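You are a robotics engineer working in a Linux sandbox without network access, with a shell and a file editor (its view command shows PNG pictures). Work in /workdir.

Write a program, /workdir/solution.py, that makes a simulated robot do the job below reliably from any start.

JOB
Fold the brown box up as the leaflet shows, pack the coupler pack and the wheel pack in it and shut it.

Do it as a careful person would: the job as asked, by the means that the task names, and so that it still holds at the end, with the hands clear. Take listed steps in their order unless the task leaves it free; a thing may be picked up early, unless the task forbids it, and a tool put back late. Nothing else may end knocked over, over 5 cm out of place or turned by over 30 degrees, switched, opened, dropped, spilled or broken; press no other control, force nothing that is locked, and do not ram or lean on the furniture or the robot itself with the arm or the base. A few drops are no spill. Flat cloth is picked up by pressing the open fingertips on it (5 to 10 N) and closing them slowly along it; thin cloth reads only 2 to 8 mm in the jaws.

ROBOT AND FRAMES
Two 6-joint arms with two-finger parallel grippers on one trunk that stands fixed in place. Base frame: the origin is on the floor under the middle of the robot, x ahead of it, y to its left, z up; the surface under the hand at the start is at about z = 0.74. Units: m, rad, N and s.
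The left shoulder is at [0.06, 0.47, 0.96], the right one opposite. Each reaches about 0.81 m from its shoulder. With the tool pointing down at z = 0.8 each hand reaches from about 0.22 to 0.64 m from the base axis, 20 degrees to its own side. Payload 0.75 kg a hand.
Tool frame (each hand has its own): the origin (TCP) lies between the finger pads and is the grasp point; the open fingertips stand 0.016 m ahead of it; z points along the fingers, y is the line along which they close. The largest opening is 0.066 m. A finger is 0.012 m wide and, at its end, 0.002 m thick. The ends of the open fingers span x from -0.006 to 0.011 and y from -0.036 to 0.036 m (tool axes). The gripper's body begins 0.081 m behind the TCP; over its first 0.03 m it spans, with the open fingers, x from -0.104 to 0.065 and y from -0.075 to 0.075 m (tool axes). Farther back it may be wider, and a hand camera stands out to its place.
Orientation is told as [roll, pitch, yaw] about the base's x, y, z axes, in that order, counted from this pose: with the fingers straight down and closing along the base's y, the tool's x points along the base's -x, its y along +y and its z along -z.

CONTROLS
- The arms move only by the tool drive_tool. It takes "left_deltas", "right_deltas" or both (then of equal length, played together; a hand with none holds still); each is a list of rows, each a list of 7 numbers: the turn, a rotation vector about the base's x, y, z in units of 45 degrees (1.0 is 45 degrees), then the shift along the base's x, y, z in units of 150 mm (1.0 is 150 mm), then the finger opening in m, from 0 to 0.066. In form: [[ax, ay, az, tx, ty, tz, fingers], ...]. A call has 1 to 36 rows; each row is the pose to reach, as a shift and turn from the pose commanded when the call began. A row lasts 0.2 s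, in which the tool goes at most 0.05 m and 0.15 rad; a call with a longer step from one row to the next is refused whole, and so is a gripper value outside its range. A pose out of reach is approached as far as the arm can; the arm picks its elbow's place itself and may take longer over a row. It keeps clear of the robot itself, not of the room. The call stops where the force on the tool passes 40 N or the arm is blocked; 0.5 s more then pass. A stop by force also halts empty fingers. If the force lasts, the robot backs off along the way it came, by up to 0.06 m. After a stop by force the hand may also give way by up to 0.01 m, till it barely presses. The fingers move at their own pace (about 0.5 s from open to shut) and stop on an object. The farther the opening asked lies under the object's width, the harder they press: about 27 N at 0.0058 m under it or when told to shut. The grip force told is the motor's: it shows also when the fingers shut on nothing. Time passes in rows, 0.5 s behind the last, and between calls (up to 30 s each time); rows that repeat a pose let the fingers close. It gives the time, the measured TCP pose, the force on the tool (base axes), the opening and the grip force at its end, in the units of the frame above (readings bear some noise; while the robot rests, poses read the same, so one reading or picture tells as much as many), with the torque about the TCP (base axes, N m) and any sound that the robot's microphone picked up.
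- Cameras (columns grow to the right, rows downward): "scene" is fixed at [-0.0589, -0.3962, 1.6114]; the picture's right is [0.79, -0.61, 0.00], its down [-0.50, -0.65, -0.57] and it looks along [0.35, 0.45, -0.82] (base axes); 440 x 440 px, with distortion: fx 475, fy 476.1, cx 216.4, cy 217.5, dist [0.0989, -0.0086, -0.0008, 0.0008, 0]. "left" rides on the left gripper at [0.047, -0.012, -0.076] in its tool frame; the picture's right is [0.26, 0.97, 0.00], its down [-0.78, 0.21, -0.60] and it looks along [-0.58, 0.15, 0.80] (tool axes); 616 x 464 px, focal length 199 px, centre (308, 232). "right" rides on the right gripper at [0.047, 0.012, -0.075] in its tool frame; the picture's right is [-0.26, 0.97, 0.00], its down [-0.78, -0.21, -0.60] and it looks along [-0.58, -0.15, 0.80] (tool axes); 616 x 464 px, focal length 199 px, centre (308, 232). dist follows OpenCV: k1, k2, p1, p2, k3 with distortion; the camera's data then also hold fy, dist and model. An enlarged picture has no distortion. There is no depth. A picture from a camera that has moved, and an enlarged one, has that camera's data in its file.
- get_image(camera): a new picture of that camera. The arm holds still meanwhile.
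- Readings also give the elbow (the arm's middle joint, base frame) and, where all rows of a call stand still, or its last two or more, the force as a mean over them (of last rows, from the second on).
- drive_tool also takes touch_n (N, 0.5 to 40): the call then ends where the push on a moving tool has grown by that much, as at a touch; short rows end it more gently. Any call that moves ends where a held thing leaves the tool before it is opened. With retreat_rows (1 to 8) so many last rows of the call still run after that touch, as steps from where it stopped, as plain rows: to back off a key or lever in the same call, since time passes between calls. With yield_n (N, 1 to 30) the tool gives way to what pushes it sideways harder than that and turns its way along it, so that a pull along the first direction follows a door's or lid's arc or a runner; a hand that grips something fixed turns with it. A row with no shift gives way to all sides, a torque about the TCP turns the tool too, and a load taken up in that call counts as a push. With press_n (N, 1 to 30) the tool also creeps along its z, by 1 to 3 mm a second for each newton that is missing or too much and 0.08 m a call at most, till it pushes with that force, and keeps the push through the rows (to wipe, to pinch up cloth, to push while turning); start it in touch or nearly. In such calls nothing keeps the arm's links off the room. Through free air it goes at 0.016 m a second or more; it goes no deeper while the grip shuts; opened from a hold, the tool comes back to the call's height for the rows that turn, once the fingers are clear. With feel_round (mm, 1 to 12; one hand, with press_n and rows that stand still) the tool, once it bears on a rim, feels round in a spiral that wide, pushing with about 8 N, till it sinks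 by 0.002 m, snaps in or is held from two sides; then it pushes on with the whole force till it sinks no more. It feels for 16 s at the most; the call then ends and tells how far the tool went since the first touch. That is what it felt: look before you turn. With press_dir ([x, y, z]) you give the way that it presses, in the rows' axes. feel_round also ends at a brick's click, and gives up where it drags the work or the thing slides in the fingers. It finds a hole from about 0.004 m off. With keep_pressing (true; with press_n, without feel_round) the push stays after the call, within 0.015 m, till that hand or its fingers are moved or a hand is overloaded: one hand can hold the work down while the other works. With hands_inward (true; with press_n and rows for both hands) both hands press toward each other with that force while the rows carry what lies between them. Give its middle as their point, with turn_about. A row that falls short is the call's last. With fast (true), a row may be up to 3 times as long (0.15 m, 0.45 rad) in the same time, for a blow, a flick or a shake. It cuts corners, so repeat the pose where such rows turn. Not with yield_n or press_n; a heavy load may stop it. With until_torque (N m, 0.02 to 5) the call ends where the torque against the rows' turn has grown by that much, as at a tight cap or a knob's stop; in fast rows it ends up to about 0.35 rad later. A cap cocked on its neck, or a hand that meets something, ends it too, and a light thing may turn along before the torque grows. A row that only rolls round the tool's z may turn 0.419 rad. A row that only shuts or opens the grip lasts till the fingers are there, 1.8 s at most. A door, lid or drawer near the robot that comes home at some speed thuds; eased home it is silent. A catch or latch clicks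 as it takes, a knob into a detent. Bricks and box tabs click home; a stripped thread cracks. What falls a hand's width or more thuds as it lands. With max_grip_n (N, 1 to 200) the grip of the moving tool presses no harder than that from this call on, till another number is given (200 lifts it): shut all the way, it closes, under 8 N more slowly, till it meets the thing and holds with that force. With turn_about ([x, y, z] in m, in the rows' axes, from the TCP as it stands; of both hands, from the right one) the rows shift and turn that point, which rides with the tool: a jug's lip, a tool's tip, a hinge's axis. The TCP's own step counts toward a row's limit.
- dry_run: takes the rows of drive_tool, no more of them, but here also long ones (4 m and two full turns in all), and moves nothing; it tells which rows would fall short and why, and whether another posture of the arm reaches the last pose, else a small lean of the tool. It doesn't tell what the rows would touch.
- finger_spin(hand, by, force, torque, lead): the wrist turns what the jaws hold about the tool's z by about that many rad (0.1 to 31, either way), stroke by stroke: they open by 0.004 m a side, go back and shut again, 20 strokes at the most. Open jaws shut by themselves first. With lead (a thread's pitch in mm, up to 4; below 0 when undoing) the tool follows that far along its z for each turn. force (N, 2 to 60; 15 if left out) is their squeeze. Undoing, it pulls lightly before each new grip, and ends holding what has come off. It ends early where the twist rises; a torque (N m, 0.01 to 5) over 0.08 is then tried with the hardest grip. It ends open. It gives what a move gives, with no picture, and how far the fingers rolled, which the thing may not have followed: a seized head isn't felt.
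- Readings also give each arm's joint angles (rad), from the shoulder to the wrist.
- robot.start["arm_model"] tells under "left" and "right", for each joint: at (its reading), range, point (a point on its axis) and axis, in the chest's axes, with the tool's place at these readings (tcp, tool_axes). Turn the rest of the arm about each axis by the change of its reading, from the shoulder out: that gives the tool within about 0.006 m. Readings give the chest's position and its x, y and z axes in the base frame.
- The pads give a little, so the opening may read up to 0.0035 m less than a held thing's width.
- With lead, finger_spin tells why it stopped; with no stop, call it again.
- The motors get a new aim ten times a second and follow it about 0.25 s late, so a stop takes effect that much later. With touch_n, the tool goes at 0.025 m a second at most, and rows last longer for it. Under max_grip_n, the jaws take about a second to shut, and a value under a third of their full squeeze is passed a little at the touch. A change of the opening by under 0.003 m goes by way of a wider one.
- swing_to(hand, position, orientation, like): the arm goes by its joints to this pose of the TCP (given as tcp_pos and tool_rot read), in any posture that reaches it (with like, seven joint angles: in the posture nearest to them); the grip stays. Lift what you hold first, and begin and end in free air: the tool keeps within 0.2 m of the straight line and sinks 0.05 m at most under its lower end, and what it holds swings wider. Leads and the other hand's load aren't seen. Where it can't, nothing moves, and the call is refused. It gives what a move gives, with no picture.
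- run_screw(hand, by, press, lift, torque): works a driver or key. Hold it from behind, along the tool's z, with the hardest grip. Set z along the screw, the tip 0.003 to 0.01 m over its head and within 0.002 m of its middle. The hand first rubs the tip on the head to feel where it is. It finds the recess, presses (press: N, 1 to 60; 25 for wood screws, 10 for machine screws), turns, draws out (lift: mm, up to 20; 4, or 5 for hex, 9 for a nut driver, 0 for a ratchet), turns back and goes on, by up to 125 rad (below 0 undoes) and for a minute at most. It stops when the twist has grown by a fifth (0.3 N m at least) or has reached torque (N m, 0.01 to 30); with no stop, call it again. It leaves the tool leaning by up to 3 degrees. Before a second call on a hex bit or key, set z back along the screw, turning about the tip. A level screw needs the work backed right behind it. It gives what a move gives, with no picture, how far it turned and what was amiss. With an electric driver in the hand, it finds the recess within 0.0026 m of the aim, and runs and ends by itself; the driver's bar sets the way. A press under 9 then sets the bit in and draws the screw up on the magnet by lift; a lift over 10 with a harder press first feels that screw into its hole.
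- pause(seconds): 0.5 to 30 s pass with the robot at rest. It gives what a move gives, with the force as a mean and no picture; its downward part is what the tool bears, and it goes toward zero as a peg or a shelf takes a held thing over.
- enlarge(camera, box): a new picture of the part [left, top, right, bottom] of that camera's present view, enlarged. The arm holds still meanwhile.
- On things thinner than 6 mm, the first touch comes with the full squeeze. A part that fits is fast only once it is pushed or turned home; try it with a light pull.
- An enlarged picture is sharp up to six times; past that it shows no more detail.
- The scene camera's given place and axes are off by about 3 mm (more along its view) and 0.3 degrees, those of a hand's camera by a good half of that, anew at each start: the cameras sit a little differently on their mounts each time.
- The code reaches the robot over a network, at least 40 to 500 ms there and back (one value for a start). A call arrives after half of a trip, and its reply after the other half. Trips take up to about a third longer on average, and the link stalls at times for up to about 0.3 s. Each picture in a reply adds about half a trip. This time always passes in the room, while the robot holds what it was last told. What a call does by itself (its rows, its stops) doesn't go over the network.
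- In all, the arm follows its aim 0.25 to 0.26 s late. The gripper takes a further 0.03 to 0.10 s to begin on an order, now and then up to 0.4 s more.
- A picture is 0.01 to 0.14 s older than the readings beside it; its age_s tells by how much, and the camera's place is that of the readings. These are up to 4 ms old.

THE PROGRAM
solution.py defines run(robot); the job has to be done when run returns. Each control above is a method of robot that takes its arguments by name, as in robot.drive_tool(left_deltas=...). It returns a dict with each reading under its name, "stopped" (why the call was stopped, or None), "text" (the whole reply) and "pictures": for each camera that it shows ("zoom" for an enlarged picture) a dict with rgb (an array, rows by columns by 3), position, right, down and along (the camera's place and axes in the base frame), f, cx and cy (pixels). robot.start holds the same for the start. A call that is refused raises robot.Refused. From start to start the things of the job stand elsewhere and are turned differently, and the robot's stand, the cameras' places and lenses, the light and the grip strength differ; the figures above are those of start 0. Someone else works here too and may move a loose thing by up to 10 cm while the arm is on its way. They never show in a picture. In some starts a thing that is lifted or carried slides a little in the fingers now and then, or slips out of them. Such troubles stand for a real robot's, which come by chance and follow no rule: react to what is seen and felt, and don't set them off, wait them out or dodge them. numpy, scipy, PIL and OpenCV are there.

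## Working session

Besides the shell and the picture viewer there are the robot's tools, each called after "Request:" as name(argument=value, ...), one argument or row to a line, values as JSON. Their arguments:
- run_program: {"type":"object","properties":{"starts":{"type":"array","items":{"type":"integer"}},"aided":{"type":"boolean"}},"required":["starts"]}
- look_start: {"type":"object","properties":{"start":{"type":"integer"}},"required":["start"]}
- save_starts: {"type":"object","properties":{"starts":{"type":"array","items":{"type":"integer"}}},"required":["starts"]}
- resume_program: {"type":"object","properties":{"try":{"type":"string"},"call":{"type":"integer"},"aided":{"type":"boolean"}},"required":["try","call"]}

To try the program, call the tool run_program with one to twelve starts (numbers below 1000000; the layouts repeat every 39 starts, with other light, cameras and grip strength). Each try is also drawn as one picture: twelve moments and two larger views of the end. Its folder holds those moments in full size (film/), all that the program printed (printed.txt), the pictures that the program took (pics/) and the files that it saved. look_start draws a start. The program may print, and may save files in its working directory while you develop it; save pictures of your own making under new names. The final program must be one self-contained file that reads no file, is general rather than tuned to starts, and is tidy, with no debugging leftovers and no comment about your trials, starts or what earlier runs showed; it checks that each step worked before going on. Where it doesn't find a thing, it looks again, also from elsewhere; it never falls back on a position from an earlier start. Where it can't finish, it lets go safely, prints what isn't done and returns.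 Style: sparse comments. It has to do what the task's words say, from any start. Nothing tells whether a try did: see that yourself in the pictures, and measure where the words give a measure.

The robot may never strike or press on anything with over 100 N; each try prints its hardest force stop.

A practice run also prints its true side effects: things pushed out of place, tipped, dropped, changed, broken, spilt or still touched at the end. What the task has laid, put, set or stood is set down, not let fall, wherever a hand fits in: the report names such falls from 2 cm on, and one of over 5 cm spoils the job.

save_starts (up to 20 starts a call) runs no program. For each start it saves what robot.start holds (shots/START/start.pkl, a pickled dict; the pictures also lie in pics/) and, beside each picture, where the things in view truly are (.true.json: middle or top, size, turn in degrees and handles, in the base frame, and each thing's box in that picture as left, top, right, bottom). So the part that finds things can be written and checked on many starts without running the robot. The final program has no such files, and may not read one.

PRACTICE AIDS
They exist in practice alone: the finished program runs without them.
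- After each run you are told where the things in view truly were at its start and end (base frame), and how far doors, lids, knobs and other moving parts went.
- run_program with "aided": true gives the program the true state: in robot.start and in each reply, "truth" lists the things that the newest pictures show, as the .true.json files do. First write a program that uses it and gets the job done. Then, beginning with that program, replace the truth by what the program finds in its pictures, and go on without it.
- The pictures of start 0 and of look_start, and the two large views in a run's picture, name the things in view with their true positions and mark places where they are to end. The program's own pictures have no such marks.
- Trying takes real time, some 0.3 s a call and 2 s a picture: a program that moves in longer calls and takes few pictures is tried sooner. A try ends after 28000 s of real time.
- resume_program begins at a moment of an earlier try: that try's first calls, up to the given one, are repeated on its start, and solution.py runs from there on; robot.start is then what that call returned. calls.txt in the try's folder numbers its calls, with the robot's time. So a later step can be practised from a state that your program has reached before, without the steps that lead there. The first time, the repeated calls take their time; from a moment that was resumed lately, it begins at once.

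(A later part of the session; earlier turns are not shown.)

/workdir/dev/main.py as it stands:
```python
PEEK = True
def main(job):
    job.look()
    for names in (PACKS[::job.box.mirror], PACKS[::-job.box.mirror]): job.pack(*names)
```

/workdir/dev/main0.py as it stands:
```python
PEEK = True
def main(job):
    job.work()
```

```bash
cd /workdir && sed -n 346,642p dev/job.py; cat dev/dbg.py
```

```text
        self.finished.add('tabs')

    def fold_front(self):
        def rolled():
            return self.angle['front'] > 75 and self.angle['top'] + self.angle['inner'] > 140

        def act(attempt):
            if rolled():
                return self.seat_tabs()
            self.finished.discard('tabs')
            self.centre(self.place_for(0), attempt > 2)
            if on_strip(self.angle['front'], self.angle['top'] + self.angle['inner'])[2] < 14:
                return self.rock()
            self.roll_front()
        self.achieve('lock the front wall', lambda: rolled() and 'tabs' in self.finished, act, ['front', 'top', 'inner'], tries=8)

    def hold_front(self, place):
        p, R = (0, FRONT_V + 3.3, 16), aim(90, 0, -90)
        self.take('front wall', p, R, (6, 12))
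        if not self.lies_at(place, 10):
            self.drag(place, [(self.fore, p, R)])
        self.fore.hold(1, force=-8 * Z)
        self.rig.sync()

    def let_go_front(self):
        self.rig.sync()
        self.fore.hold(2, force=(0, 0, 0))
        self.go()
        self.fore.hold(2, grip=26).rise()

    def raise_back(self):
        """Tip the box so that the lid comes off the table, take the lid and stand it upright."""
        fore, rear, hinge, held = self.fore, self.rear, FRONT_V * Y, self.fore.pose(True)

        def rocked(p, R, by):
            return hinge + tipped(p - hinge, Y, by), tipped(R, Y, by)

        def lid(back, by=0):
            p, R = self.box.clasp('lid', (0, 225), -90, 90, {'back': back, 'lid': 0})
            return rocked(p, tipped(R, Y, max(30 - back - by, 0)), by)
        start = self.angle['back']
        rock = max(20 - start, 0)
        fore.trace((rocked(*held, a) for a in np.linspace(0, rock, 6)), force=(0, 0, 0))
        p, R = lid(start, rock)
        rear.over(p - 95 * R[:, 2], R, 66, z=130)
        self.rig.sync()
        rear.line(p)
        self.go()
        rear.hold(3, grip=0)
        self.pinched(rear, 'lid', 1, 20)
        for t in np.linspace(0, 1, 6):
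            self.rig.sync()
            fore.line(*rocked(*held, rock - rock * t))
            rear.line(*lid(start + (35 - start) * t, rock - rock * t))
        fore.hold(1, force=-8 * Z)
        rear.trace(lid(a) for a in np.linspace(35, 92, 10)).hold(20)
        self.peek(rear)
        rear.trace(lid(a) for a in np.linspace(92, 43, 8)).hold(2, grip=50).back(95)
        self.angle['back'] = 40

    def fold_wing(self, s):
        hand, name = self.rear, FLANK[s] + ' wing'

        def at(a):
            return self.box.clasp(name, (s * 126, 209), -90 - s * np.interp(a, [60, 145], [0, 28]), -90 * s, {name: a})
        start = max(self.angle[name], 20)
        p, R = at(self.angle[name])[0], at(start)[1]
        hand.over(p - 100 * R[:, 2], R, 50).line(p)
        self.go()
        hand.hold(2, grip=0).trace(at(a) for a in np.linspace(start, 160, 15))
        self.peek(hand)
        self.pinched(hand, name, 1, 6)
        self.rig.call('pause', seconds=6)
        hand.trace(at(a) for a in np.linspace(160, 98, 7)).hold(2, grip=30).back(100)
        self.angle[name] = 90

    def fold_flap(self):
        def at(back, flap):
            return self.box.clasp('flap', (0, 270), -90, 90, {'back': back, 'flap': flap})
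        hand, now = self.rear, (self.angle['back'], self.angle['flap'])
        p, R = at(*now)
        hand.over(p - 50 * R[:, 2], R, 50).line(p)
        self.go()
        hand.hold(2, grip=0).trace(at(*a) for a in between([now, (20, 120)], 8))
        self.peek(hand)
        self.pinched(hand, 'flap', 1, 6)
        self.rig.call('pause', seconds=3)
        hand.trace(at(*a) for a in between([(20, 120), (now[0] - 3, 68)], 8)).hold(2, grip=40).back(50)
        self.angle['flap'] = 66

    def fold_lid(self):
        def holding(work, *args):
            def act(_):
                self.hold_front(self.place_for(max([0, *args])))
                work(*args)
                self.let_go_front()
            return act
        angle = self.angle
        self.achieve('raise the back wall', lambda: angle['back'] > 25, holding(self.raise_back), LID)
        self.achieve('fold the far wing', lambda: angle['far wing'] > 80, holding(self.fold_wing, 1), LID)
        self.achieve('fold the near wing', lambda: angle['near wing'] > 80, holding(self.fold_wing, -1), LID)
        self.achieve('fold the flap', lambda: angle['flap'] > 45, holding(self.fold_flap), LID)

    def shut_lid(self):
        """Carry the lid over with one finger while the other backs the box; the front hand tucks the flap in."""
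        fore, rear, angle = self.fore, self.rear, self.angle

        def behind(along, back, lid):
            R, t = self.box.frames({'back': back, 'lid': lid})['lid']
            p = R @ [0, LID_V + along, 0] + t
            lean = min(deg(np.arccos(np.clip((BACK_V + 2 - p[1]) / 66, 0, 1))), 48)
            return p - polar(-Y, lean, 34), aim(-90, lean, 90)

        def before(lid, flap):
            R, t = self.box.frames({'back': 90, 'lid': lid, 'flap': flap})['flap']
            return R @ [0, FLAP_V + 22, -3] + t
        fore.press((0, FRONT_V + 11, 56), aim(90, 40), 12, grip=66)
        start = 112, max(angle['back'] + angle['lid'] - 10, 21), 0
        p, R = behind(*start)
        rear.over(p + 50 * Y, R, 66, z=170).line(p + 50 * Y).line(p)
        self.go()
        rear.trace(behind(*a) for a in between([start, (112, 62, 10), (56, 75, 10), (56, 91, 35), (56, 91, 52)], 8))
        self.go()
        fore.hold(1, force=(0, 0, 0)).shift((0, -5, 6)).line((0, -105, 72)).line(before(62, 60) - 25 * Y)
        self.rig.sync()
        rear.line(*behind(56, 91, 62), step=4)
        self.peek(fore)
        for flap in np.linspace(60, 112, 6):
            fore.line(before(62, flap), force=(flap - 60) / 12 * Y)
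        self.peek(fore)
        for lid in np.linspace(62, 76, 7):
            fore.line(before(lid, 112))
            rear.line(*behind(56, 91, lid))
        self.peek(fore)
        fore.shift((0, -25, 10), force=(0, 0, 0))
        for lid in np.linspace(76, 90, 7):
            rear.line(*behind(56, 91, lid), force=-6 * Z)
        self.peek(fore)
        angle.update(back=89, lid=91, flap=88)

    def press_lid(self):
        self.fore.press((0, -45, 58), aim(90, 35), 15, grip=66)
        self.peek(self.fore)
        self.rig.call('pause', seconds=10)
        if self.fore.pose()[0][2] > 56:
            raise Trouble('the lid does not go down')
        self.finished.add('lid')

    def shut(self):
        def done():
            return 'lid' in self.finished and angle['back'] + angle['lid'] > 165 and min(angle[name] for name in LID) > 40

        def act(_):
            if angle['back'] + angle['lid'] < 90:
                self.fold_lid()
            if angle['back'] + angle['lid'] < 160:
                self.shut_lid()
            self.press_lid()
        angle = self.angle
        self.achieve('shut the lid', done, act, LID)

    def locate(self, name):
        """Find a pack and measure it from several sides; tells the hand that is over it, its middle and its axes."""
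        height = max(self.box.top() + 25, 110)
        for _ in range(3):
            if self.spots[name] is None:
                self.spots[name] = find_pack(self.view_from(SURVEY[:3]) + [self.overview()], name)
            spot, self.spots[name], views = self.spots[name], None, []
            if spot is None:
                continue
            hand, other = self.hands[::1 if spot[1] * self.box.mirror > 0 else -1]
            self.stand_aside(other.arm)
            for heading, lean in GLANCES:
                R = aim(heading, lean, -heading)
                p = self.box.local(spot) - height * R[:, 2] / -R[2, 2]
                if not hand.follows([(p, R)]):
                    continue
                hand.over(p, R, 66, z=height)
                views.append(self.picture(hand.arm))
                hand.arm.trim()
                spot = find_pack(views, name, spot, 0.16)
                if spot is None:
                    break
                found = measure_pack(views, name, spot)
                if found:
                    self.spots[name] = np.r_[found[0][:2], TABLE]
                    return hand, *found
        raise Trouble(f'the {name} was not found')

    def route(self, start, end, hang):
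        """Poses that take a pack from start to end: low over the table, and clear over the box."""
        (p, R), (to, way) = start, end
        card = self.box.local(np.vstack([np.linspace(slab, np.roll(slab, 2, 0), 9).reshape(-1, 3) for slab in self.box.slabs()]))
        for t in np.linspace(0, 1, int(norm(to - p) / 19) + 2):
            early = min(2 * t, 1)
            at = p + (to - p) * [early, t, t]
            clear = card[:, 2] + np.interp(norm(card[:, :2] - at[:2], axis=1), [70, 110, 130, 170], [hang + 24, -70, -70, -200])
            yield np.r_[at[:2], max(*clear, hang + 28, at[2] + 15)], exp(log(way @ R.T) * early) @ R

    def ways_to_carry(self, middle, axes, to):
        """Paths from a grip across a pack to a pose that lays it down at `to`, as flat as the hand can lean."""
        middle, axes = self.box.local(middle), self.box.axes().T @ axes
        if tilt(axes) < FLAT:
            axes = levelling(axes) @ axes
            middle[2] = middle[2] if middle[2] > 19 else 9
        for lean, sense, half in product((0, 15, -15, 30, -30), (1, -1), (0, np.pi)):
            across = axes[:, 1 if abs(axes[2, 1]) < 0.7 else 2]
            across = across * sense * np.copysign(1, across[1])
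            along = turn(across, rad(lean)) @ unit(across * across[2] - Z)
            p, R = middle + 6 * along, np.c_[np.cross(across, along), across, along]
            level = levelling(axes)
            u, v, _ = level @ across
            level = turn(Z, half - np.arctan(v / (u or 1e-9))) @ level
            corners = middle - p + CUBOID @ axes.T
            hang, rest = -corners[:, 2].min(), -(corners @ level[2]).min()
            end = to + rest * Z, level @ R
            if end[1][2, 2] < -0.8:
                yield [(p, R), *self.route((p, R), end, max(hang, rest)), (end[0] + 15 * Z, end[1]), end]

    def carry(self, name, hand, middle, axes, to):
        height = max(self.box.top() + 25, 85)
        for path in self.ways_to_carry(middle, axes, to):
            p, R = path[0]
            if hand.follows([(np.r_[p[:2], height], R), *path]):
                break
        else:
            raise Trouble(f'the {name} cannot be brought to its place')
        hand.over(p - 45 * R[:, 2], R, 66, z=height)
        for short, step in ((45, 20), (0, 8)):
            hand.line(p - short * R[:, 2], step=step)
            view = self.picture(hand.arm)
            extent = pack_extent(view, name, middle)
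            if extent is None or np.percentile(pack_gaps(view, extent, middle, axes), 25) < -8:
                raise Trouble(f'the {name} has moved')
        hand.hold(3, grip=0)
        self.pinched(hand, name, 12, 53)
        hand.trace(path[1:-1], step=25)
        self.pinched(hand, name, 12, 53)
        hand.line(*path[-1], step=4).hold(1, force=-3 * Z)
        self.pinched(hand, name, 12, 53)
        hand.hold(2, grip=58, force=(0, 0, 0)).back(40).rise()
        self.spots[name] = self.box.world(to * [1, 1, 0])

    def make_room(self, name):
        """Move a pack aside if it lies where the blank or the hands have to go."""
        def aside():
            return self.spots[name] is not None and not -0.27 < self.spots[name][1] * m < 0.33

        def act(_):
            hand, middle, axes = self.locate(name)
            if not aside():
                to = max(middle[0], self.edge + 0.06), m * (0.345 if hand is self.rear else -0.29), TABLE
                self.carry(name, hand, middle, axes, self.box.local(to))
        m = self.box.mirror
        self.achieve(f'move the {name} aside', aside, act, tries=6)

    def pack(self, name, other):
        """Set a pack down in its half of the box. One that stands or leans is first laid on the table."""
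        def inside(which):
            return find_pack(self.views, which, self.box.place, 0.06)

        def act(attempt):
            taken = inside(other) if other in self.finished else None
            self.finished.discard(name)
            hand, middle, axes = self.locate(name)
            far = hand is self.fore if taken is None else self.box.local(taken)[0] < 0
            if tilt(axes) >= FLAT:
                self.carry(name, hand, middle, axes, (-210 if hand is self.fore else 360) * Y)
            else:
                if attempt < 7 or inside(name) is None:
                    self.carry(name, hand, middle, axes, np.array([35 if far else -35, 6, 3]))
                self.finished.add(name)
            self.stand_aside(hand.arm)
        self.achieve(f'pack the {name}', lambda: name in self.finished and inside(name) is not None, act, ['back', 'lid', 'flap'], tries=10)

    def work(self):
        self.survey()
        for name in PACKS:
            self.make_room(name)
        for s in (1, -1):
            self.fold_side(s)
        for s, e in ((-1, -1), (-1, 1), (1, 1), (1, -1)):
            self.fold_ear(s, e)
        self.fold_front()
        self.fold_lid()
        self.pack(*PACKS[::self.box.mirror])
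        self.pack(*PACKS[::-self.box.mirror])
        self.shut()


def run(robot):
    job = Job(robot)
    try:
        job.work()
    except (Trouble, robot.Refused) as trouble:
        job.let_go()
        print(f'The box is not packed and shut: {trouble}.')

import sys, pickle, time, traceback, base64, zlib, io
np.set_printoptions(precision=1, suppress=True, linewidth=200)
LOG, TRUTH, NOTES, SNAP = [], {}, [], {}
TN = {'far side': 'right side', 'near side': 'left side', 'far front ear': 'right front ear', 'near front ear': 'left front ear', 'far back ear': 'right back ear', 'near back ear': 'left back ear', 'front': 'front wall', 'top': 'wall top', 'inner': 'inner wall', 'back': 'back wall', 'lid': 'lid', 'far wing': 'right lid wing', 'near wing': 'left lid wing', 'flap': 'lid flap'}
SHORT = {k: ''.join(w[0] for w in k.split()) if ' ' in k else k for k in TN}
LAST = {}
JOB = []
def say(*a):
    NOTES.append(' '.join(str(x) for x in a))
def true_box(T):
    b = T.get('brown box')
    if not b: return None
    m = 1 if abs(b['yaw']) < 90 else -1
    box = Box(*b['centre'][:2], wrap(rad(b['yaw'] + 90 - 90 * m)), m)
    box.seen = set(); A, Bw = [np.array([0, 0, 1.5])], [b['centre']]
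    ts = {}
    for k, n in TN.items():
        if m < 0: n = n.replace('right', '#').replace('left', 'right').replace('#', 'left')
        t = TRUTH.get('brown box ' + n)
        if t: box.angle[k] = t['now']
        if 'brown box ' + n in T: box.seen.add(k); ts[k] = t
    for sg, n in FLANK.items():
        for e in (-1, 1):
            if ear(sg, e) in ts and n + ' side' not in ts:
                p = box.local(ts[ear(sg, e)]['pivot']); box.angle[n + ' side'] = deg(np.arctan2(p[2] - 1.5, sg * p[0] - SIDE_U)); box.seen.add(n + ' side')
    F = box.frames()
    for k, t in ts.items():
        if 'ear' not in k and (PANELS[k][0] in ('floor', None) or PANELS[k][0] in ts):
            R, o = F[PANELS[k][0]]; A.append(R @ [PANELS[k][1][0], 184.1 if 'wing' in k else PANELS[k][1][1], 1.5] + o); Bw.append(t['pivot'])
    if len(A) > 3 and not b['tilt']:
        a, w = box.world(A)[:, :2], np.array(Bw)[:, :2]; a0, w0 = a - a.mean(0), w - w.mean(0)
        box.place[2] += np.clip((a0[:, 0] * w0[:, 1] - a0[:, 1] * w0[:, 0]).sum() / (a0 ** 2).sum(), -0.009, 0.009)
        box.place[:2] += np.clip((w - box.world(A)[:, :2]).mean(0), -0.0005, 0.0005)
    box.tilt = b['tilt']
    return box
def truth_line(reply):
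    T = {t['name']: t for t in reply.get('truth', [])}
    TRUTH.update(T)
    b = true_box(T)
    if not b: return ''
    LAST['box'] = b
    ch = [k for k in TN if k in b.seen and abs(b.angle[k] - LAST.get(k, 0)) > 1.2]
    LAST.update({k: b.angle[k] for k in ch})
    return f"{b.place[0] * 1000:.0f} {b.place[1] * 1000:.0f} {deg(b.place[2]):.1f} " + (f't{b.tilt} ' if b.tilt else '') + ' '.join(f'{SHORT[k]}={b.angle[k]:.0f}' for k in ch)
_call = Rig.call
def call(self, name, **args):
    r = _call(self, name, **args)
    slim = dict(r, pictures={c: {k: v for k, v in p.items() if k != 'rgb'} for c, p in r['pictures'].items()})
    LOG.append((name, args, slim, {a.side: {k: v for k, v in vars(a).items() if k != 'rows'} for a in self.arms}))
    odd = [l[:130] for l in r['text'].split('\n') if not l.startswith(('left_', 'right_', 'chest', 'clock', 'taken', 'stops so far')) and 'joints allow' not in l]
    f = lambda v: ','.join(f'{x:.0f}' for x in v)
    st = [x.name for x in traceback.extract_stack()]
    if r['pictures']:
        t = truth_line(r)
        if 'view_from' not in st: say(' ', len(LOG) + BASE, 'pic', args['camera'][0], t)
    elif odd or name != 'pause' and 'view_from' not in st and len(args.get('left_deltas', args.get('right_deltas', []))) < 36:
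        say(len(LOG) + BASE, f"t{r.get('clock'):.0f}", [x for x in st if x not in ('go', 'call', 'peek', 'pinched', 'picture')][-1], *[f"{a.side[0]}: e {f((a.pose()[0] - a.pose(a.goal)[0]) * 1000)} F {f(a.felt)} w{a.width * 1000:.1f}/{r[a.side + '_grasp_force']:.0f}" + (' BRANCH' if abs(a.q - a.goal).max() > 0.6 else '') for a in self.arms if a.side + '_deltas' in args and (abs(np.array(args[a.side + '_deltas'])[:, :6]).max() > 1e-6 or len(LOG) > 1 and LOG[-2][3][a.side]['told'][1] != a.told[1])], *[('!! ' if 'click' not in o else '** ') + o for o in odd])
    LAST['clock'] = r.get('clock', LAST.get('clock', 0))
    return r
Rig.call = call
def snapshot(job):
    d = {k: v for k, v in vars(job).items() if k not in ('rig', 'views')}
    SNAP[len(LOG) + BASE] = pickle.dumps(([vars(a) for a in job.rig.arms], job.rig.clicks, vars(job.box), {k: v for k, v in d.items() if k not in ('box', 'fore', 'rear', 'hands', 'angle')}, {k: v for k, v in LAST.items() if k != 'box'}, TRUTH))
def peek(self, hand):
    self.go()
    if PEEK: self.rig.call('get_image', camera=hand.arm.side if hand else 'scene')
Job.peek = peek
LOOKS, SAID = [], {}
def fresh(n, a, t):
    old = SAID.get(n, (0, 0))
    if abs(a - old[0]) > 5 or abs((t or 0) - old[1]) > 5: SAID[n] = a, t or 0; return True
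def report(self, what, names, before):
    t = LAST.get('box'); b = self.box
    LOOKS.append((len(LOG), len(self.views), names, before, (b.place.copy(), dict(b.angle)), b.mirror, t and (t.place, t.angle)))
    e = (b.place - (t.place if t else 0)) * [1000, 1000, 57.3]
    say('##', what, len(LOG) + BASE, f"t{LAST['clock']:.0f} at {b.place[0] * 1000:.0f} {b.place[1] * 1000:.0f} {deg(b.place[2]):.1f}" + (f" err {e[0]:.1f} {e[1]:.1f} {e[2]:.1f}" if t else '') + f" q{agreement(self.views, b):.2f}/{len(self.views)}",
        *[w for w in [f"{SHORT[n]}={b.angle[n]:.0f}" + (f"({t.angle[n]:.0f})" if t and abs(t.angle[n] - b.angle[n]) > 3.5 else '') for n in TN if fresh(n, b.angle[n], t and t.angle[n])]])
    snapshot(self)
_look, _survey = Job.look, Job.survey
def look(self, *names):
    before = self.box.place.copy(), dict(self.box.angle)
    try: _look(self, *names)
    finally: report(self, 'look', names, before)
def survey(self):
    try: _survey(self)
    finally: report(self, 'survey', (), None)
    say('## edge', round(self.edge, 3), 'leaflet', (self.leaflet.ravel() * 1000).round(), [v if v is None else (v[:2] * 1000).round() for v in self.spots.values()])
Job.look, Job.survey = look, survey
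_locate = Job.locate
def locate(self, name):
    def true():
        t = TRUTH[name]; b = LAST['box']
        return f"true {b.local(t['centre']).round()} yaw {t['yaw'] % 180:.0f} tilt {t['tilt']}"
    try: hand, c, A = _locate(self, name)
    except Trouble:
        if name in TRUTH: say('== lost', name[0], true())
        raise
    if name in TRUTH: say('==', len(LOG) + BASE, name[0], self.box.local(c).round(), f"yaw {deg(np.arctan2(A[1, 0], A[0, 0])) % 180:.0f} tilt {tilt(A):.0f}", true())
    return hand, c, A
Job.locate = locate
SLIPS = {}
_carry = Job.carry
def carry(self, name, hand, middle, axes, to):
    if not SLIPS.get(name) or to[2] < 2 or abs(self.box.local(middle)[1]) < abs(SLIPS[name][0]) + 30: return _carry(self, name, hand, middle, axes, to)
    v = SLIPS[name].pop(0); say('== SLIP at', v)
    def trace(path, **how):
        k = int(np.argmin([abs(p[1] - v) for p, R in path]))
        Hand.trace(hand, path[:k + 1], **how); hand.hold(0, grip=56); Hand.trace(hand, path[k + 1:k + 3], **how)
        self.go(); raise Trouble('test slip')
    hand.trace = trace
    try: _carry(self, name, hand, middle, axes, to)
    finally: del hand.trace
Job.carry = carry
def print(*a): say('!!', *a)
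def zoom(job, p=(0, 30, 30), r=0.2):
    job.go()
    c = job.scene; d = job.box.world(p) - c['position']; z = d @ c['along']
    u, v, k = c['cx'] + c['f'] * (d @ c['right']) / z, c['cy'] + c['f'] * (d @ c['down']) / z, c['f'] * r / z
    job.rig.call('enlarge', camera='scene', box=[int(max(0, u - k)), int(max(0, v - k)), int(min(440, u + k)), int(min(440, v + k))])
Job.zoom = zoom
def run(robot):
    if STATE:
        job = Job.__new__(Job); rig = job.rig = Rig.__new__(Rig); rig.robot = robot
        arms, rig.clicks, box, rest, last, truth = pickle.loads(zlib.decompress(base64.b64decode(STATE)))
        rig.arms = [Arm.__new__(Arm) for _ in arms]
        for a, d in zip(rig.arms, arms): vars(a).update(d)
        b = Box(0, 0, 0, 1); vars(b).update(box); job.take_sides(b); vars(job).update(rest); LAST.update(last); TRUTH.update(truth)
    else:
        job = Job(robot); truth_line(robot.start)
        job.scene = {k: v for k, v in robot.start['pictures']['scene'].items() if k != 'rgb'}
    JOB.append(job)
    try:
        main(job); say('## DONE')
    except Exception as e:
        tb = traceback.extract_tb(e.__traceback__)
        say('!! Traceback', ' '.join(f'{f.name}:{f.lineno}' for f in tb), '|', repr(e))
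    pickle.dump(LOG, open('log.pkl', 'wb')); pickle.dump(SNAP, open('snap.pkl', 'wb')); pickle.dump(LOOKS, open('looks.pkl', 'wb'))
    open('notes.txt', 'w').write('\n'.join(NOTES) + '\n')
```

```bash
cd /workdir && cp dev/main0.py dev/main.py && sed -i 's/PEEK = True/PEEK = False/' dev/main.py && python3 dev/build.py 427 | tail -3 && cat dev/s.py dev/f.sh dev/mockall.sh && cat dev/ed.py
```

```text
fold_lid/raise_back:1117 hands -4@15/36
fold_lid/let_go_front:1088 hands -4@0/24
 mock 646 s
#!/usr/bin/env python3
"""s.py run : one compact summary per start"""
import sys, glob, re, itertools
for d in sorted(glob.glob(f'/workdir/runs/{int(sys.argv[1]):03d}_start' + (sys.argv[2] if len(sys.argv) > 2 else '*'))):
    try: L = open(d + '/notes.txt').read().split('\n')
    except OSError: print(d, 'no notes'); continue
    acts, cur, odd, q = [], None, [], []
    for l in L:
        w = l.split()
        if len(w) > 2 and w[0].isdigit() and w[1][0] == 't' and w[2] in ('raise_side', 'turn_ear', 'rock', 'roll_front', 'seat_tabs', 'raise_back', 'fold_wing', 'fold_flap', 'carry', 'shut_lid', 'reopen', 'press_lid'): cur = w[2].split('_')[-1]
        elif len(w) > 2 and w[2] in ('act', 'take', 'locate') and not cur: cur = {'act': 'slide', 'take': 'centre', 'locate': 'locate'}[w[2]]
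        if l.startswith('## look') or l.startswith('## survey'):
            acts.append((cur or w[1], w[2])); cur = None; q.append(float(re.search(r' q([\d.]+)', l)[1]))
        if '!!' in l: odd.append((w[0] if w[0] != '!!' else '') + l[l.index('!!') + 2:][:150])
    g = [(k, list(v)) for k, v in itertools.groupby(acts, lambda a: a[0])]
    last = [l for l in L if l.startswith('## look')][-1:] or ['']
    print(d.split('/')[-1], 'DONE' if '## DONE' in L else 'FAILED', f'qmin {min(q, default=0)}', ' '.join(k + (f'x{len(v)}' if len(v) > 1 else '') + '@' + v[-1][1] for k, v in g))
    for o in odd[:8]: print('    ', o)
f () 
{ 
    awk -v a=$2 -v b=$3 '{k=($1=="##")?$3:$1; if (k+0>0) c=k+0; if (c>=a && c<=b) print}' runs/$1/notes.txt | cut -c1-130 | sed -E 's/ t[0-9]+ / /; s/roll_front //; s/turn_ear //'
}
cd /workdir; seq 0 38 | xargs -P2 -I{} sh -c 'python3 dev/mock.py {} | sed "s/^/{} /"' > /tmp/mockall.txt
python3 - <<'P'
import re, collections
d = collections.defaultdict(list)
for l in open('/tmp/mockall.txt'):
    w = l.split()
    if '!!' in l or 'Error' in l: d['!!', l[l.find('!!'):][:150].split(' mock')[0].strip()].append((0, int(w[0])))
    else:
        for k, v in re.findall(r' (\w+) (-?\d+)@', l): d[w[1], k].append((int(v), int(w[0])))
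for k, v in d.items(): print(*k, len(v), sorted(v)[:4])
P
import re
def sub(f, a, b, n=1):
    f = f'/workdir/dev/{f}.py'; s = open(f).read(); assert s.count(a) >= 1, a; open(f, 'w').write(s.replace(a, b, n))
def method(f, name, new):
    f = f'/workdir/dev/{f}.py'; s = open(f).read()
    m = re.search(r'^    def %s\(.*?\n(?=\n    def |\n\n|\Z)' % name, s, re.S | re.M); assert m, name
    open(f, 'w').write(s[:m.start()] + new.strip('\n') + '\n' + s[m.end():] if new else s[:m.start()] + s[m.end() + 1:])
def function(f, name, new):
    f = f'/workdir/dev/{f}.py'; s = open(f).read()
    m = re.search(r'^def %s\(.*?\n(?=\n\n|\Z)' % name, s, re.S | re.M); assert m, name
    open(f, 'w').write(s[:m.start()] + new.strip('\n') + '\n' + s[m.end():] if new else s[:m.start()] + s[m.end() + 2:])
```

Request:
run_program(
  starts=[427,428,412,405],
  aided=true,
)

```text
start 427: the program ran to its end; ended at 875 s after 262 calls; force stops 0; side effects: none; picture: runs/063_start427/film.png
truly, at the start (base frame, m): brown box middle [0.291, -0.096, 0.741], turned 4.0 degrees; coupler pack middle [0.33, 0.28, 0.748], turned 27.0 degrees; brown box inside top [0.291, -0.095, 0.743], turned 4.0 degrees; wheel pack middle [0.369, -0.378, 0.748], turned 176.0 degrees; brown box inner wall middle [0.302, -0.248, 0.741], turned to -0.0 degrees (shut 90.0, open 0.0); brown box right lid wing middle [0.388, 0.099, 0.741], turned to 0.0 degrees (shut 90.0, open 0.0); brown box wall top middle [0.3, -0.22, 0.741], turned to -0.0 degrees (shut 90.0, open 0.0); brown box lid middle [0.277, 0.087, 0.741], turned to 0.0 degrees (shut 90.0, open 0.0); brown box front wall middle [0.298, -0.191, 0.741], turned to -0.0 degrees (shut 90.0, open 0.0); brown box right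 back ear middle [0.405, 0.007, 0.741], turned to 0.0 degrees (shut 90.0, open 0.0); brown box right front ear middle [0.42, -0.182, 0.741], turned to -0.0 degrees (shut 90.0, open 0.0); brown box back wall middle [0.284, -0.002, 0.741], turned to -0.0 degrees (shut 90.0, open 0.0); brown box lid flap middle [0.271, 0.172, 0.741], turned to 0.0 degrees (shut 90.0, open 0.0); brown box right side middle [0.413, -0.087, 0.741], turned to 0.0 degrees (shut 90.0, open 0.0); brown box left lid wing middle [0.166, 0.082, 0.741], turned to 0.0 degrees (shut 90.0, open 0.0); brown box left front ear middle [0.176, -0.2, 0.741], turned to -0.0 degrees (shut 90.0, open 0.0)
truly, at the end (base frame, m): brown box wall top middle [0.361, -0.088, 0.792], turned to 94.5 degrees (shut 90.0, open 0.0); brown box lid flap middle [0.36, -0.079, 0.77], turned to 86.8 degrees (shut 90.0, open 0.0); brown box front wall middle [0.361, -0.091, 0.767], turned to 89.5 degrees (shut 90.0, open 0.0); brown box inner wall middle [0.361, -0.084, 0.767], turned to 84.6 degrees (shut 90.0, open 0.0); brown box lid middle [0.359, -0.015, 0.792], turned to 92.9 degrees (shut 90.0, open 0.0); brown box left lid wing middle [0.267, -0.019, 0.773], turned to 90.5 degrees (shut 90.0, open 0.0); brown box left side middle [0.263, -0.024, 0.767], turned to 90.1 degrees (shut 90.0, open 0.0); brown box right side middle [0.456, -0.02, 0.767], turned to 89.9 degrees (shut 90.0, open 0.0); brown box back wall middle [0.358, 0.049, 0.767], turned to 87.5 degrees (shut 90.0, open 0.0); box leaflet middle [0.675, 0.019, 0.873], turned -80.0 degrees
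truly, parts that move: brown box inner wall turns from 90 (shut) to 0 (open) degrees: -0 at the start, -0 to 109.2 on the way, 84.6 at the end; brown box right lid wing turns from 90 (shut) to 0 (open) degrees: 0 at the start, 0 to 152.9 on the way, 90 at the end; brown box wall top turns from 90 (shut) to 0 (open) degrees: -0 at the start, -0.1 to 97.3 on the way, 94.5 at the end; brown box lid turns from 90 (shut) to 0 (open) degrees: 0 at the start, -5 to 92.9 on the way, 92.9 at the end; brown box front wall turns from 90 (shut) to 0 (open) degrees: -0 at the start, -6.1 to 90.5 on the way, 89.5 at the end; brown box right back ear turns from 90 (shut) to 0 (open) degrees: 0 at the start, -43.8 to 149.4 on the way, 90.1 at the end; brown box right front ear turns from 90 (shut) to 0 (open) degrees: -0 at the start, -43.9 to 142.7 on the way, 89.6 at the end; brown box back wall turns from 90 (shut) to 0 (open) degrees: -0 at the start, -2.9 to 90.5 on the way, 87.5 at the end

start 428: the program ran to its end; ended at 723 s after 228 calls; force stops 0; side effects: none; picture: runs/063_start428/film.png
truly, at the start (base frame, m): brown box middle [0.46, -0.091, 0.741], turned -3.0 degrees; coupler pack middle [0.294, 0.383, 0.748], turned -5.0 degrees; brown box inside top [0.46, -0.089, 0.743], turned -3.0 degrees; wheel pack middle [0.417, -0.341, 0.748], turned 75.0 degrees; brown box left lid wing middle [0.357, 0.101, 0.741], turned to 0.0 degrees (shut 90.0, open 0.0); brown box left back ear middle [0.342, 0.009, 0.741], turned to 0.0 degrees (shut 90.0, open 0.0); brown box lid middle [0.468, 0.094, 0.741], turned to -0.0 degrees (shut 90.0, open 0.0); brown box back wall middle [0.464, 0.004, 0.741], turned to -0.0 degrees (shut 90.0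, open 0.0); brown box lid flap middle [0.472, 0.178, 0.741], turned to 0.0 degrees (shut 90.0, open 0.0); brown box left side middle [0.338, -0.085, 0.741], turned to 0.0 degrees (shut 90.0, open 0.0); brown box left front ear middle [0.334, -0.18, 0.741], turned to -0.0 degrees (shut 90.0, open 0.0); brown box right lid wing middle [0.579, 0.092, 0.741], turned to 0.0 degrees (shut 90.0, open 0.0); brown box front wall middle [0.456, -0.185, 0.741], turned to -0.0 degrees (shut 90.0, open 0.0); brown box wall top middle [0.455, -0.214, 0.741], turned to -0.0 degrees (shut 90.0, open 0.0); brown box inner wall middle [0.453, -0.242, 0.741], turned to -0.0 degrees (shut 90.0, open 0.0); brown box right back ear middle [0.586, -0.002, 0.741], turned to 0.0 degrees (shut 90.0, open 0.0)
truly, at the end (base frame, m): brown box wall top middle [0.361, -0.084, 0.793], turned to 89.6 degrees (shut 90.0, open 0.0); brown box front wall middle [0.361, -0.088, 0.767], turned to 89.4 degrees (shut 90.0, open 0.0); brown box inner wall middle [0.361, -0.08, 0.767], turned to 89.6 degrees (shut 90.0, open 0.0); brown box lid flap middle [0.361, -0.076, 0.768], turned to 85.9 degrees (shut 90.0, open 0.0); brown box lid middle [0.36, -0.011, 0.791], turned to 93.8 degrees (shut 90.0, open 0.0); brown box right side middle [0.457, -0.017, 0.767], turned to 90.0 degrees (shut 90.0, open 0.0); brown box left side middle [0.264, -0.019, 0.767], turned to 90.0 degrees (shut 90.0, open 0.0); brown box back wall middle [0.36, 0.052, 0.767], turned to 87.6 degrees (shut 90.0, open 0.0)
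truly, parts that move: brown box left lid wing turns from 90 (shut) to 0 (open) degrees: 0 at the start, 0 to 152 on the way, 89.3 at the end; brown box left back ear turns from 90 (shut) to 0 (open) degrees: 0 at the start, -71.1 to 150.6 on the way, 89.6 at the end; brown box lid turns from 90 (shut) to 0 (open) degrees: -0 at the start, -5.2 to 94.3 on the way, 93.8 at the end; brown box back wall turns from 90 (shut) to 0 (open) degrees: -0 at the start, -2.8 to 90.5 on the way, 87.6 at the end; brown box lid flap turns from 90 (shut) to 0 (open) degrees: 0 at the start, -32.3 to 120 on the way, 85.9 at the end; brown box left side turns from 90 (shut) to 0 (open) degrees: 0 at the start, 0 to 158.6 on the way, 90 at the end; brown box left front ear turns from 90 (shut) to 0 (open) degrees: -0 at the start, -71.2 to 143.1 on the way, 89.6 at the end; brown box right lid wing turns from 90 (shut) to 0 (open) degrees: 0 at the start, 0 to 152.9 on the way, 89.7 at the end

start 412: the program ran to its end; ended at 719 s after 228 calls; force stops 0; side effects: none; picture: runs/063_start412/film.png
truly, at the start (base frame, m): brown box middle [0.425, -0.063, 0.741], turned 165.0 degrees; coupler pack middle [0.469, 0.285, 0.748], turned 101.0 degrees; brown box inside top [0.424, -0.065, 0.743], turned 165.0 degrees; wheel pack middle [0.375, -0.446, 0.748], turned 11.0 degrees; brown box right front ear middle [0.331, 0.06, 0.741], turned to -0.0 degrees (shut 90.0, open 0.0); brown box right side middle [0.307, -0.032, 0.741], turned to 0.0 degrees (shut 90.0, open 0.0); brown box right back ear middle [0.283, -0.123, 0.741], turned to 0.0 degrees (shut 90.0, open 0.0); brown box right lid wing middle [0.269, -0.215, 0.741], turned to 0.0 degrees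 (shut 90.0, open 0.0); brown box back wall middle [0.4, -0.155, 0.741], turned to -0.0 degrees (shut 90.0, open 0.0); brown box lid middle [0.377, -0.241, 0.741], turned to -0.0 degrees (shut 90.0, open 0.0); brown box front wall middle [0.449, 0.029, 0.741], turned to -0.0 degrees (shut 90.0, open 0.0); brown box wall top middle [0.457, 0.057, 0.741], turned to -0.0 degrees (shut 90.0, open 0.0); brown box lid flap middle [0.355, -0.323, 0.741], turned to 0.0 degrees (shut 90.0, open 0.0); brown box inner wall middle [0.464, 0.084, 0.741], turned to -0.0 degrees (shut 90.0, open 0.0); brown box left lid wing middle [0.484, -0.273, 0.741], turned to 0.0 degrees (shut 90.0, open 0.0); brown box left back ear middle [0.518, -0.185, 0.741], turned to 0.0 degrees (shut 90.0, open 0.0)
truly, at the end (base frame, m): brown box wall top middle [0.363, 0.079, 0.793], turned to 89.5 degrees (shut 90.0, open 0.0); brown box front wall middle [0.363, 0.082, 0.767], turned to 89.4 degrees (shut 90.0, open 0.0); brown box inner wall middle [0.363, 0.075, 0.767], turned to 89.7 degrees (shut 90.0, open 0.0); brown box lid flap middle [0.363, 0.071, 0.767], turned to 85.2 degrees (shut 90.0, open 0.0); brown box lid middle [0.363, 0.006, 0.79], turned to 94.5 degrees (shut 90.0, open 0.0); brown box right lid wing middle [0.271, 0.009, 0.771], turned to 90.2 degrees (shut 90.0, open 0.0); brown box right side middle [0.266, 0.014, 0.767], turned to 89.9 degrees (shut 90.0, open 0.0); brown box left side middle [0.459, 0.012, 0.767], turned to 89.9 degrees (shut 90.0, open 0.0); brown box back wall middle [0.362, -0.057, 0.767], turned to 87.6 degrees (shut 90.0, open 0.0)
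truly, parts that move: brown box right front ear turns from 90 (shut) to 0 (open) degrees: -0 at the start, -66.5 to 143 on the way, 89.6 at the end; brown box right side turns from 90 (shut) to 0 (open) degrees: 0 at the start, 0 to 157.2 on the way, 89.9 at the end; brown box right back ear turns from 90 (shut) to 0 (open) degrees: 0 at the start, -66.4 to 150.3 on the way, 89.5 at the end; brown box right lid wing turns from 90 (shut) to 0 (open) degrees: 0 at the start, 0 to 153.8 on the way, 90.2 at the end; brown box back wall turns from 90 (shut) to 0 (open) degrees: -0 at the start, -3 to 90.5 on the way, 87.6 at the end; brown box lid turns from 90 (shut) to 0 (open) degrees: -0 at the start, -7.2 to 95.2 on the way, 94.5 at the end; brown box front wall turns from 90 (shut) to 0 (open) degrees: -0 at the start, -3.1 to 90.5 on the way, 89.4 at the end; brown box wall top turns from 90 (shut) to 0 (open) degrees: -0 at the start, -0.1 to 97.3 on the way, 89.5 at the end

start 405: the program ran to its end; ended at 683 s after 249 calls; force stops 0; side effects: none; picture: runs/063_start405/film.png
truly, at the start (base frame, m): brown box middle [0.291, -0.063, 0.741], turned -18.0 degrees; coupler pack middle [0.323, 0.294, 0.748], turned -49.0 degrees; brown box inside top [0.291, -0.061, 0.743], turned -18.0 degrees; wheel pack middle [0.422, -0.433, 0.748], turned 94.0 degrees; brown box right front ear middle [0.377, -0.191, 0.741], turned to -0.0 degrees (shut 90.0, open 0.0); brown box wall top middle [0.252, -0.181, 0.741], turned to -0.0 degrees (shut 90.0, open 0.0); brown box right side middle [0.407, -0.101, 0.741], turned to 0.0 degrees (shut 90.0, open 0.0); brown box front wall middle [0.261, -0.153, 0.741], turned to -0.0 degrees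 (shut 90.0, open 0.0); brown box inner wall middle [0.244, -0.208, 0.741], turned to -0.0 degrees (shut 90.0, open 0.0); brown box lid middle [0.348, 0.112, 0.741], turned to -0.0 degrees (shut 90.0, open 0.0); brown box back wall middle [0.32, 0.027, 0.741], turned to -0.0 degrees (shut 90.0, open 0.0); brown box right lid wing middle [0.455, 0.08, 0.741], turned to 0.0 degrees (shut 90.0, open 0.0); brown box lid flap middle [0.375, 0.193, 0.741], turned to 0.0 degrees (shut 90.0, open 0.0); brown box left lid wing middle [0.244, 0.15, 0.741], turned to 0.0 degrees (shut 90.0, open 0.0); brown box right back ear middle [0.436, -0.011, 0.741], turned to 0.0 degrees (shut 90.0, open 0.0); brown box left back ear middle [0.204, 0.064, 0.741], turned to 0.0 degrees (shut 90.0, open 0.0)
truly, at the end (base frame, m): brown box wall top middle [0.354, -0.084, 0.793], turned to 87.6 degrees (shut 90.0, open 0.0); brown box front wall middle [0.354, -0.087, 0.767], turned to 89.4 degrees (shut 90.0, open 0.0); brown box lid flap middle [0.355, -0.076, 0.769], turned to 86.4 degrees (shut 90.0, open 0.0); brown box inner wall middle [0.355, -0.08, 0.768], turned to 91.6 degrees (shut 90.0, open 0.0); brown box lid middle [0.357, -0.011, 0.791], turned to 93.3 degrees (shut 90.0, open 0.0); brown box right side middle [0.453, -0.022, 0.767], turned to 89.9 degrees (shut 90.0, open 0.0); brown box left lid wing middle [0.265, -0.01, 0.772], turned to 89.8 degrees (shut 90.0, open 0.0); brown box back wall middle [0.36, 0.052, 0.767], turned to 87.6 degrees (shut 90.0, open 0.0); brown box left side middle [0.26, -0.014, 0.767], turned to 89.9 degrees (shut 90.0, open 0.0); box leaflet middle [0.608, 0.052, 0.873], turned -88.0 degrees
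truly, parts that move: brown box right front ear turns from 90 (shut) to 0 (open) degrees: -0 at the start, -74.4 to 142.3 on the way, 89.6 at the end; brown box wall top turns from 90 (shut) to 0 (open) degrees: -0 at the start, -0.1 to 97.3 on the way, 87.6 at the end; brown box right side turns from 90 (shut) to 0 (open) degrees: 0 at the start, 0 to 159.7 on the way, 89.9 at the end; brown box front wall turns from 90 (shut) to 0 (open) degrees: -0 at the start, -2.4 to 90.6 on the way, 89.4 at the end; brown box inner wall turns from 90 (shut) to 0 (open) degrees: -0 at the start, -0 to 109.7 on the way, 91.6 at the end; brown box lid turns from 90 (shut) to 0 (open) degrees: -0 at the start, -4.3 to 94 on the way, 93.3 at the end; brown box back wall turns from 90 (shut) to 0 (open) degrees: -0 at the start, -3 to 90.5 on the way, 87.6 at the end; brown box right lid wing turns from 90 (shut) to 0 (open) degrees: 0 at the start, -1 to 152 on the way, 89.2 at the end
```

```bash
cd /workdir && python3 dev/s.py 63; grep -c click runs/063_*/notes.txt; cat runs/063_start427/printed.txt | head
```

```text
063_start405 DONE qmin 0.76 survey@18 carry@35 slide@40 sidex2@58 slidex2@68 sidex2@86 earx2@104 centre@111 earx2@129 rock@137 front@156 tabs@161 back@171 wingx2@192 flap@202 carryx2@238 lid@249
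     145 stopped in row 1 (right hand): the held thing left the tool; the commanded pose is now the measured one
063_start412 DONE qmin 0.87 survey@18 slidex2@28 sidex2@45 slide@50 sidex2@67 earx2@85 centre@92 earx2@110 rock@118 front@137 tabs@142 back@152 wingx2@173 flap@183 carryx2@217 lid@228
     124 stopped in row 4 (left hand): the held thing left the tool; the commanded pose is now the measured one
063_start427 DONE qmin 0.85 survey@18 carry@35 slide@40 sidex2@55 slide@60 side@67 slide@72 sidex4@103 earx2@121 centre@128 earx2@146 rock@154 front@170 tabs@175 back@185 wingx2@206 flap@216 carryx2@251 lid@262
     160 stopped in row 4 (right hand): the held thing left the tool; the commanded pose is now the measured one
063_start428 DONE qmin 0.85 survey@18 slidex2@28 sidex2@46 slide@51 sidex2@69 earx2@87 centre@94 earx2@112 rock@120 front@136 tabs@141 back@151 wingx2@172 flap@182 carryx2@217 lid@228
     126 stopped in row 5 (right hand): the held thing left the tool; the commanded pose is now the measured one
runs/063_start405/notes.txt:1
runs/063_start412/notes.txt:1
runs/063_start427/notes.txt:1
runs/063_start428/notes.txt:1
```

View /workdir/runs/063_start427/film.png

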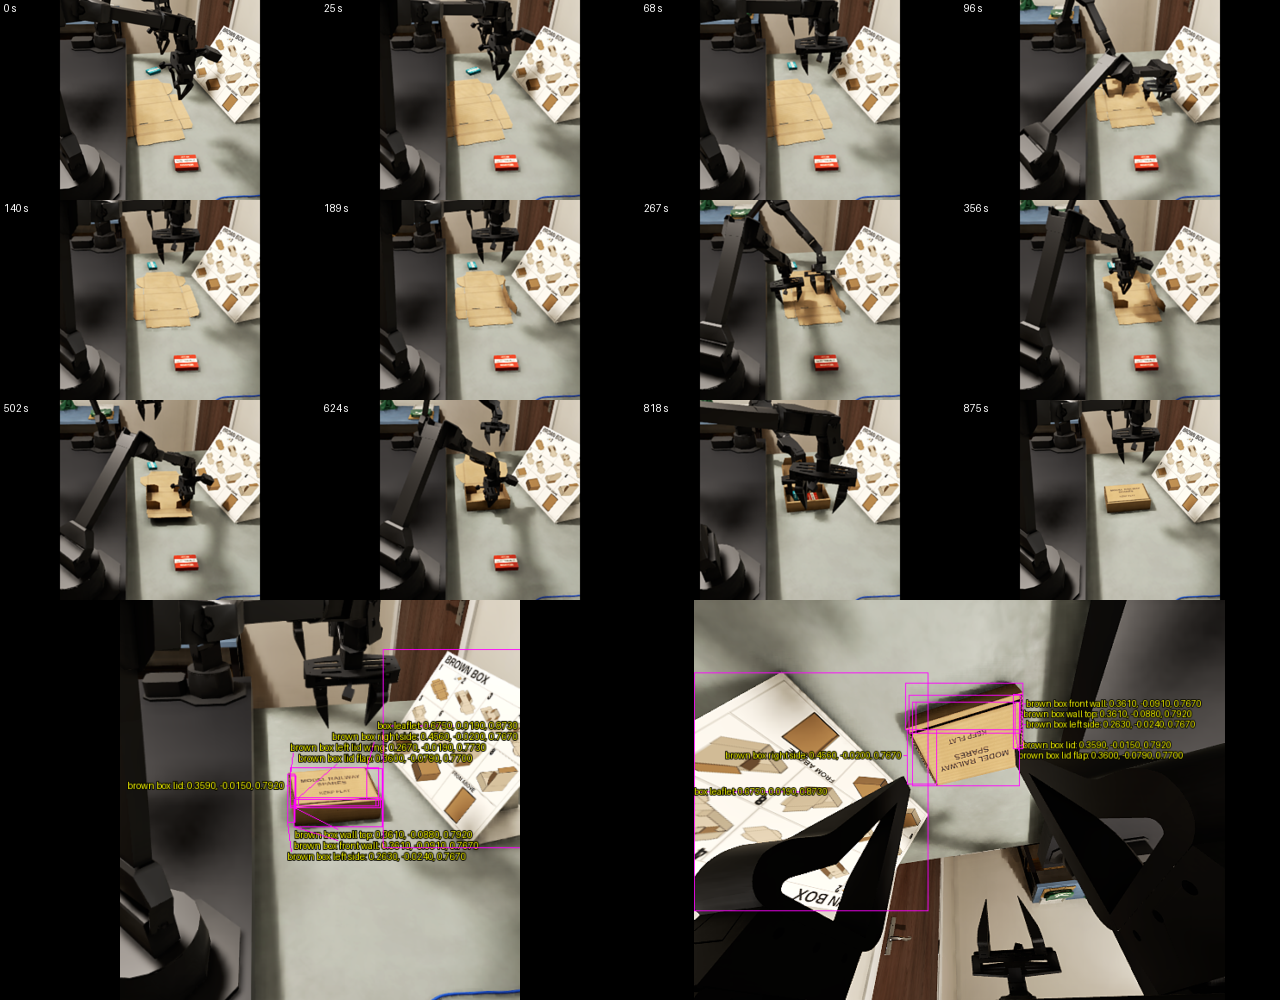

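```bash
cd /workdir && grep -h click runs/063_*/notes.txt | cut -c1-220; cat dev/mock.py
```

```text
157 t410 seat_tabs l: e 0,1,3 F 2,-1,-2 w65.9/0 r: e -1,-1,-6 F 5,5,24 w39.8/0 ** heard: click, click
138 t427 seat_tabs l: e -0,1,-4 F 9,-9,22 w40.0/0 r: e -3,-3,-1 F -0,1,-4 w66.0/0 ** heard: click, click
171 t559 seat_tabs l: e -2,4,-2 F 2,-2,-3 w65.8/0 r: e -1,-2,-6 F 9,8,21 w40.0/0 ** heard: click, click
132 t415 squeeze_front r: e -2,-2,-2 F 0,5,11 w9.4/7 ** heard: click, click
import sys, pickle, os, json, glob, numpy as np
from scipy.spatial import cKDTree
S = {}; exec(compile(open('/workdir/solution.py').read(), '/workdir/solution.py', 'exec'), S)
src = sys.argv[1] if len(sys.argv) > 1 else '1'
start = pickle.load(open(f'/workdir/shots/{src}/start.pkl', 'rb'))
start['truth'] = sum([json.load(open(f))['things'] for f in glob.glob(f'/workdir/shots/{src}/pics/*.true.json')], [])
os.makedirs('/tmp/mock' + src, exist_ok=True); os.chdir('/tmp/mock' + src)
def blk(x0, x1, y, d0, d1):
    return np.array(np.meshgrid(*[np.linspace(a, b, int(abs(b - a) / 11) + 2) for a, b in ((x0, x1), (-y, y), (-d0, -d1))])).reshape(3, -1).T
BODY = np.vstack([blk(-30, 22, 75, 92, 120), blk(-117, -70, 21, 108, 152), blk(-70, -30, 20, 130, 150), blk(38, 62, 25, 86, 108), blk(-38, 22, 22, 120, 160), blk(-35, 35, 35, 160, 235)])
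def cloud(a, q, w):
    p, R = a.pose(q); f = [(x * (4 + 0.39 * min(d, 62)), s * (w * 500 + t * (2 + 0.37 * min(d, 62))), -d) for d in range(15, 91, 12) for x in (-1, 0, 1) for s in (-1, 1) for t in (0.15, 1)]
    P = S['chain'](a.side, q)[2]
    return p + np.vstack([f, BODY]) * 1e-3 @ R.T, np.linspace(P[4], P[2], 14)
WORST = {}
def check(rig):
    n = max(len(a.rows) for a in rig.arms)
    seq = [([r[:2] for r in a.rows] + [(a.goal, a.grip)] * n)[:n] for a in rig.arms]
    who = [f.name for f in S['traceback'].extract_stack() if f.filename.endswith('solution.py') and f.name not in ('run', 'go', 'main', 'peek', 'look', 'work', 'achieve', 'act', 'pinched', 'picture')]
    ln = [f.lineno for f in S['traceback'].extract_stack() if f.filename.endswith('solution.py') and f.name not in ('run', 'go', 'peek', 'true_look', 'look')][-1]
    w = {}
    for i in range(n):
        (A, fa), (B, fb) = [cloud(a, *s[i]) for a, s in zip(rig.arms, seq)]
        ta, tb = cKDTree(A), cKDTree(B); P = np.vstack([A, B])
        v = dict(hands=min(ta.query(B)[0].min(), ta.query(fb)[0].min() - 0.035, tb.query(fa)[0].min() - 0.035) - 0.02,
                 table=P[:, 2].min() - 0.742, platform=np.maximum(P[:, 0] - 0.193, P[:, 2] - 0.88).min(),
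                 leaf=(np.interp(P[:, 1], LEAF[:, 1], LEAF[:, 0]) - 0.01 - (P[:, 0] - 0.36 * (P[:, 2] - 0.74)))[(P[:, 2] < 1.02) & (abs(P[:, 1] - LEAF[:, 1].mean()) < 0.22)].min(initial=1),
                 stretch=min(0.598 - np.linalg.norm(f[0] - S['shoulder'](a.side)) for f, a in zip((fa, fb), rig.arms)),
                 sing=(min(abs(s[i][0][4]) for s in seq) - 0.17) / 10)
        for k, x in v.items():
            if x < w.get(k, (0,))[0]: w[k] = (x, i)
    if w: WORST[f"{'/'.join(who)}:{ln} " + ' '.join(f'{k} {x * 1000:.0f}@{i}/{n}' for k, (x, i) in w.items())] = 1
go = S['Rig'].go
def go2(self): check(self); return go(self)
S['Rig'].go = go2
class Mock:
    Refused = RuntimeError
    mock = True
    def __init__(s): s.start = start; s.t = 0
    def reply(s):
        r = dict(start); r.update(pictures={}, text='', stopped=None, clock=round(s.t, 1))
        for a in S['JOB'][0].rig.arms:
            m = -S['SIGN'][a.side]
            r[a.side + '_joint angles'] = np.insert(a.goal * [m, 1, 1, m, 1, m], 2, 0); r[a.side + '_width'] = max(a.grip, 0.002)
        return r
    def drive_tool(s, **a):
        s.t += 0.2 * len(a.get('left_deltas', a.get('right_deltas'))) + 0.7
        return s.reply()
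    def pause(s, seconds): s.t += seconds; return s.reply()
    def get_image(s, camera, **a): return dict(pictures={camera: start['pictures'].get(camera)}, text='', truth=[])
    enlarge = get_image
m = Mock()
T = {t['name']: t for t in start['truth']}
LEAF = pickle.load(open('/workdir/dev/leaf.pkl', 'rb'))[int(src)]
class V:
    def __init__(s, p, arm=None): s.arm = arm
    def skip_floor(s, e): pass
def find_pack(views, name, around=(0.4, 0), within=0.6):
    p = WHERE.get(name, np.r_[T[name]['centre'][:2], 0.74])
    return p if np.linalg.norm(p[:2] - around[:2]) < within else None
WHERE = {}
carry = S['Job'].carry
def carry2(self, name, *a): carry(self, name, *a); WHERE[name] = self.spots[name]
S['Job'].carry = carry2
def pinched(self, hand, name, *a):
    self.go()
    if name == 'front wall': self.rig.clicks += 0.5
seat = S['Job'].seat_tabs
def seat2(self): seat(self); self.rig.clicks = 2
pl = S['Job'].press_lid
def pl2(self):
    try: pl(self)
    except S['Trouble']: self.finished.add('lid')
S['Job'].press_lid = pl2
S['Job'].seat_tabs = seat2
S.update(View=V, find_blank=lambda s: S['true_box'](T), fit=lambda *a, **k: 0, agreement=lambda *a: 1, track=lambda *a: True, measure_mount=lambda v: 0,
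         find_edge=lambda v: 0.29 if src == '16' else 0.2, find_leaflet=lambda v: LEAF, find_pack=find_pack,
         pack_extent=lambda *a: 1, pack_gaps=lambda *a: np.zeros(1),
         measure_pack=lambda v, n, p: len(v) > 2 and (p + [0, 0, 0.0085], S['turn'](S['Z'], np.radians(T[n]['yaw']))))
S['Job'].pinched = pinched
S['run'](m)
t = open('notes.txt').read()
print('\n'.join(WORST))
print('\n'.join(dict.fromkeys(l for l in t.split('\n') if l.startswith('!!'))), f'mock {m.t:.0f} s')
```

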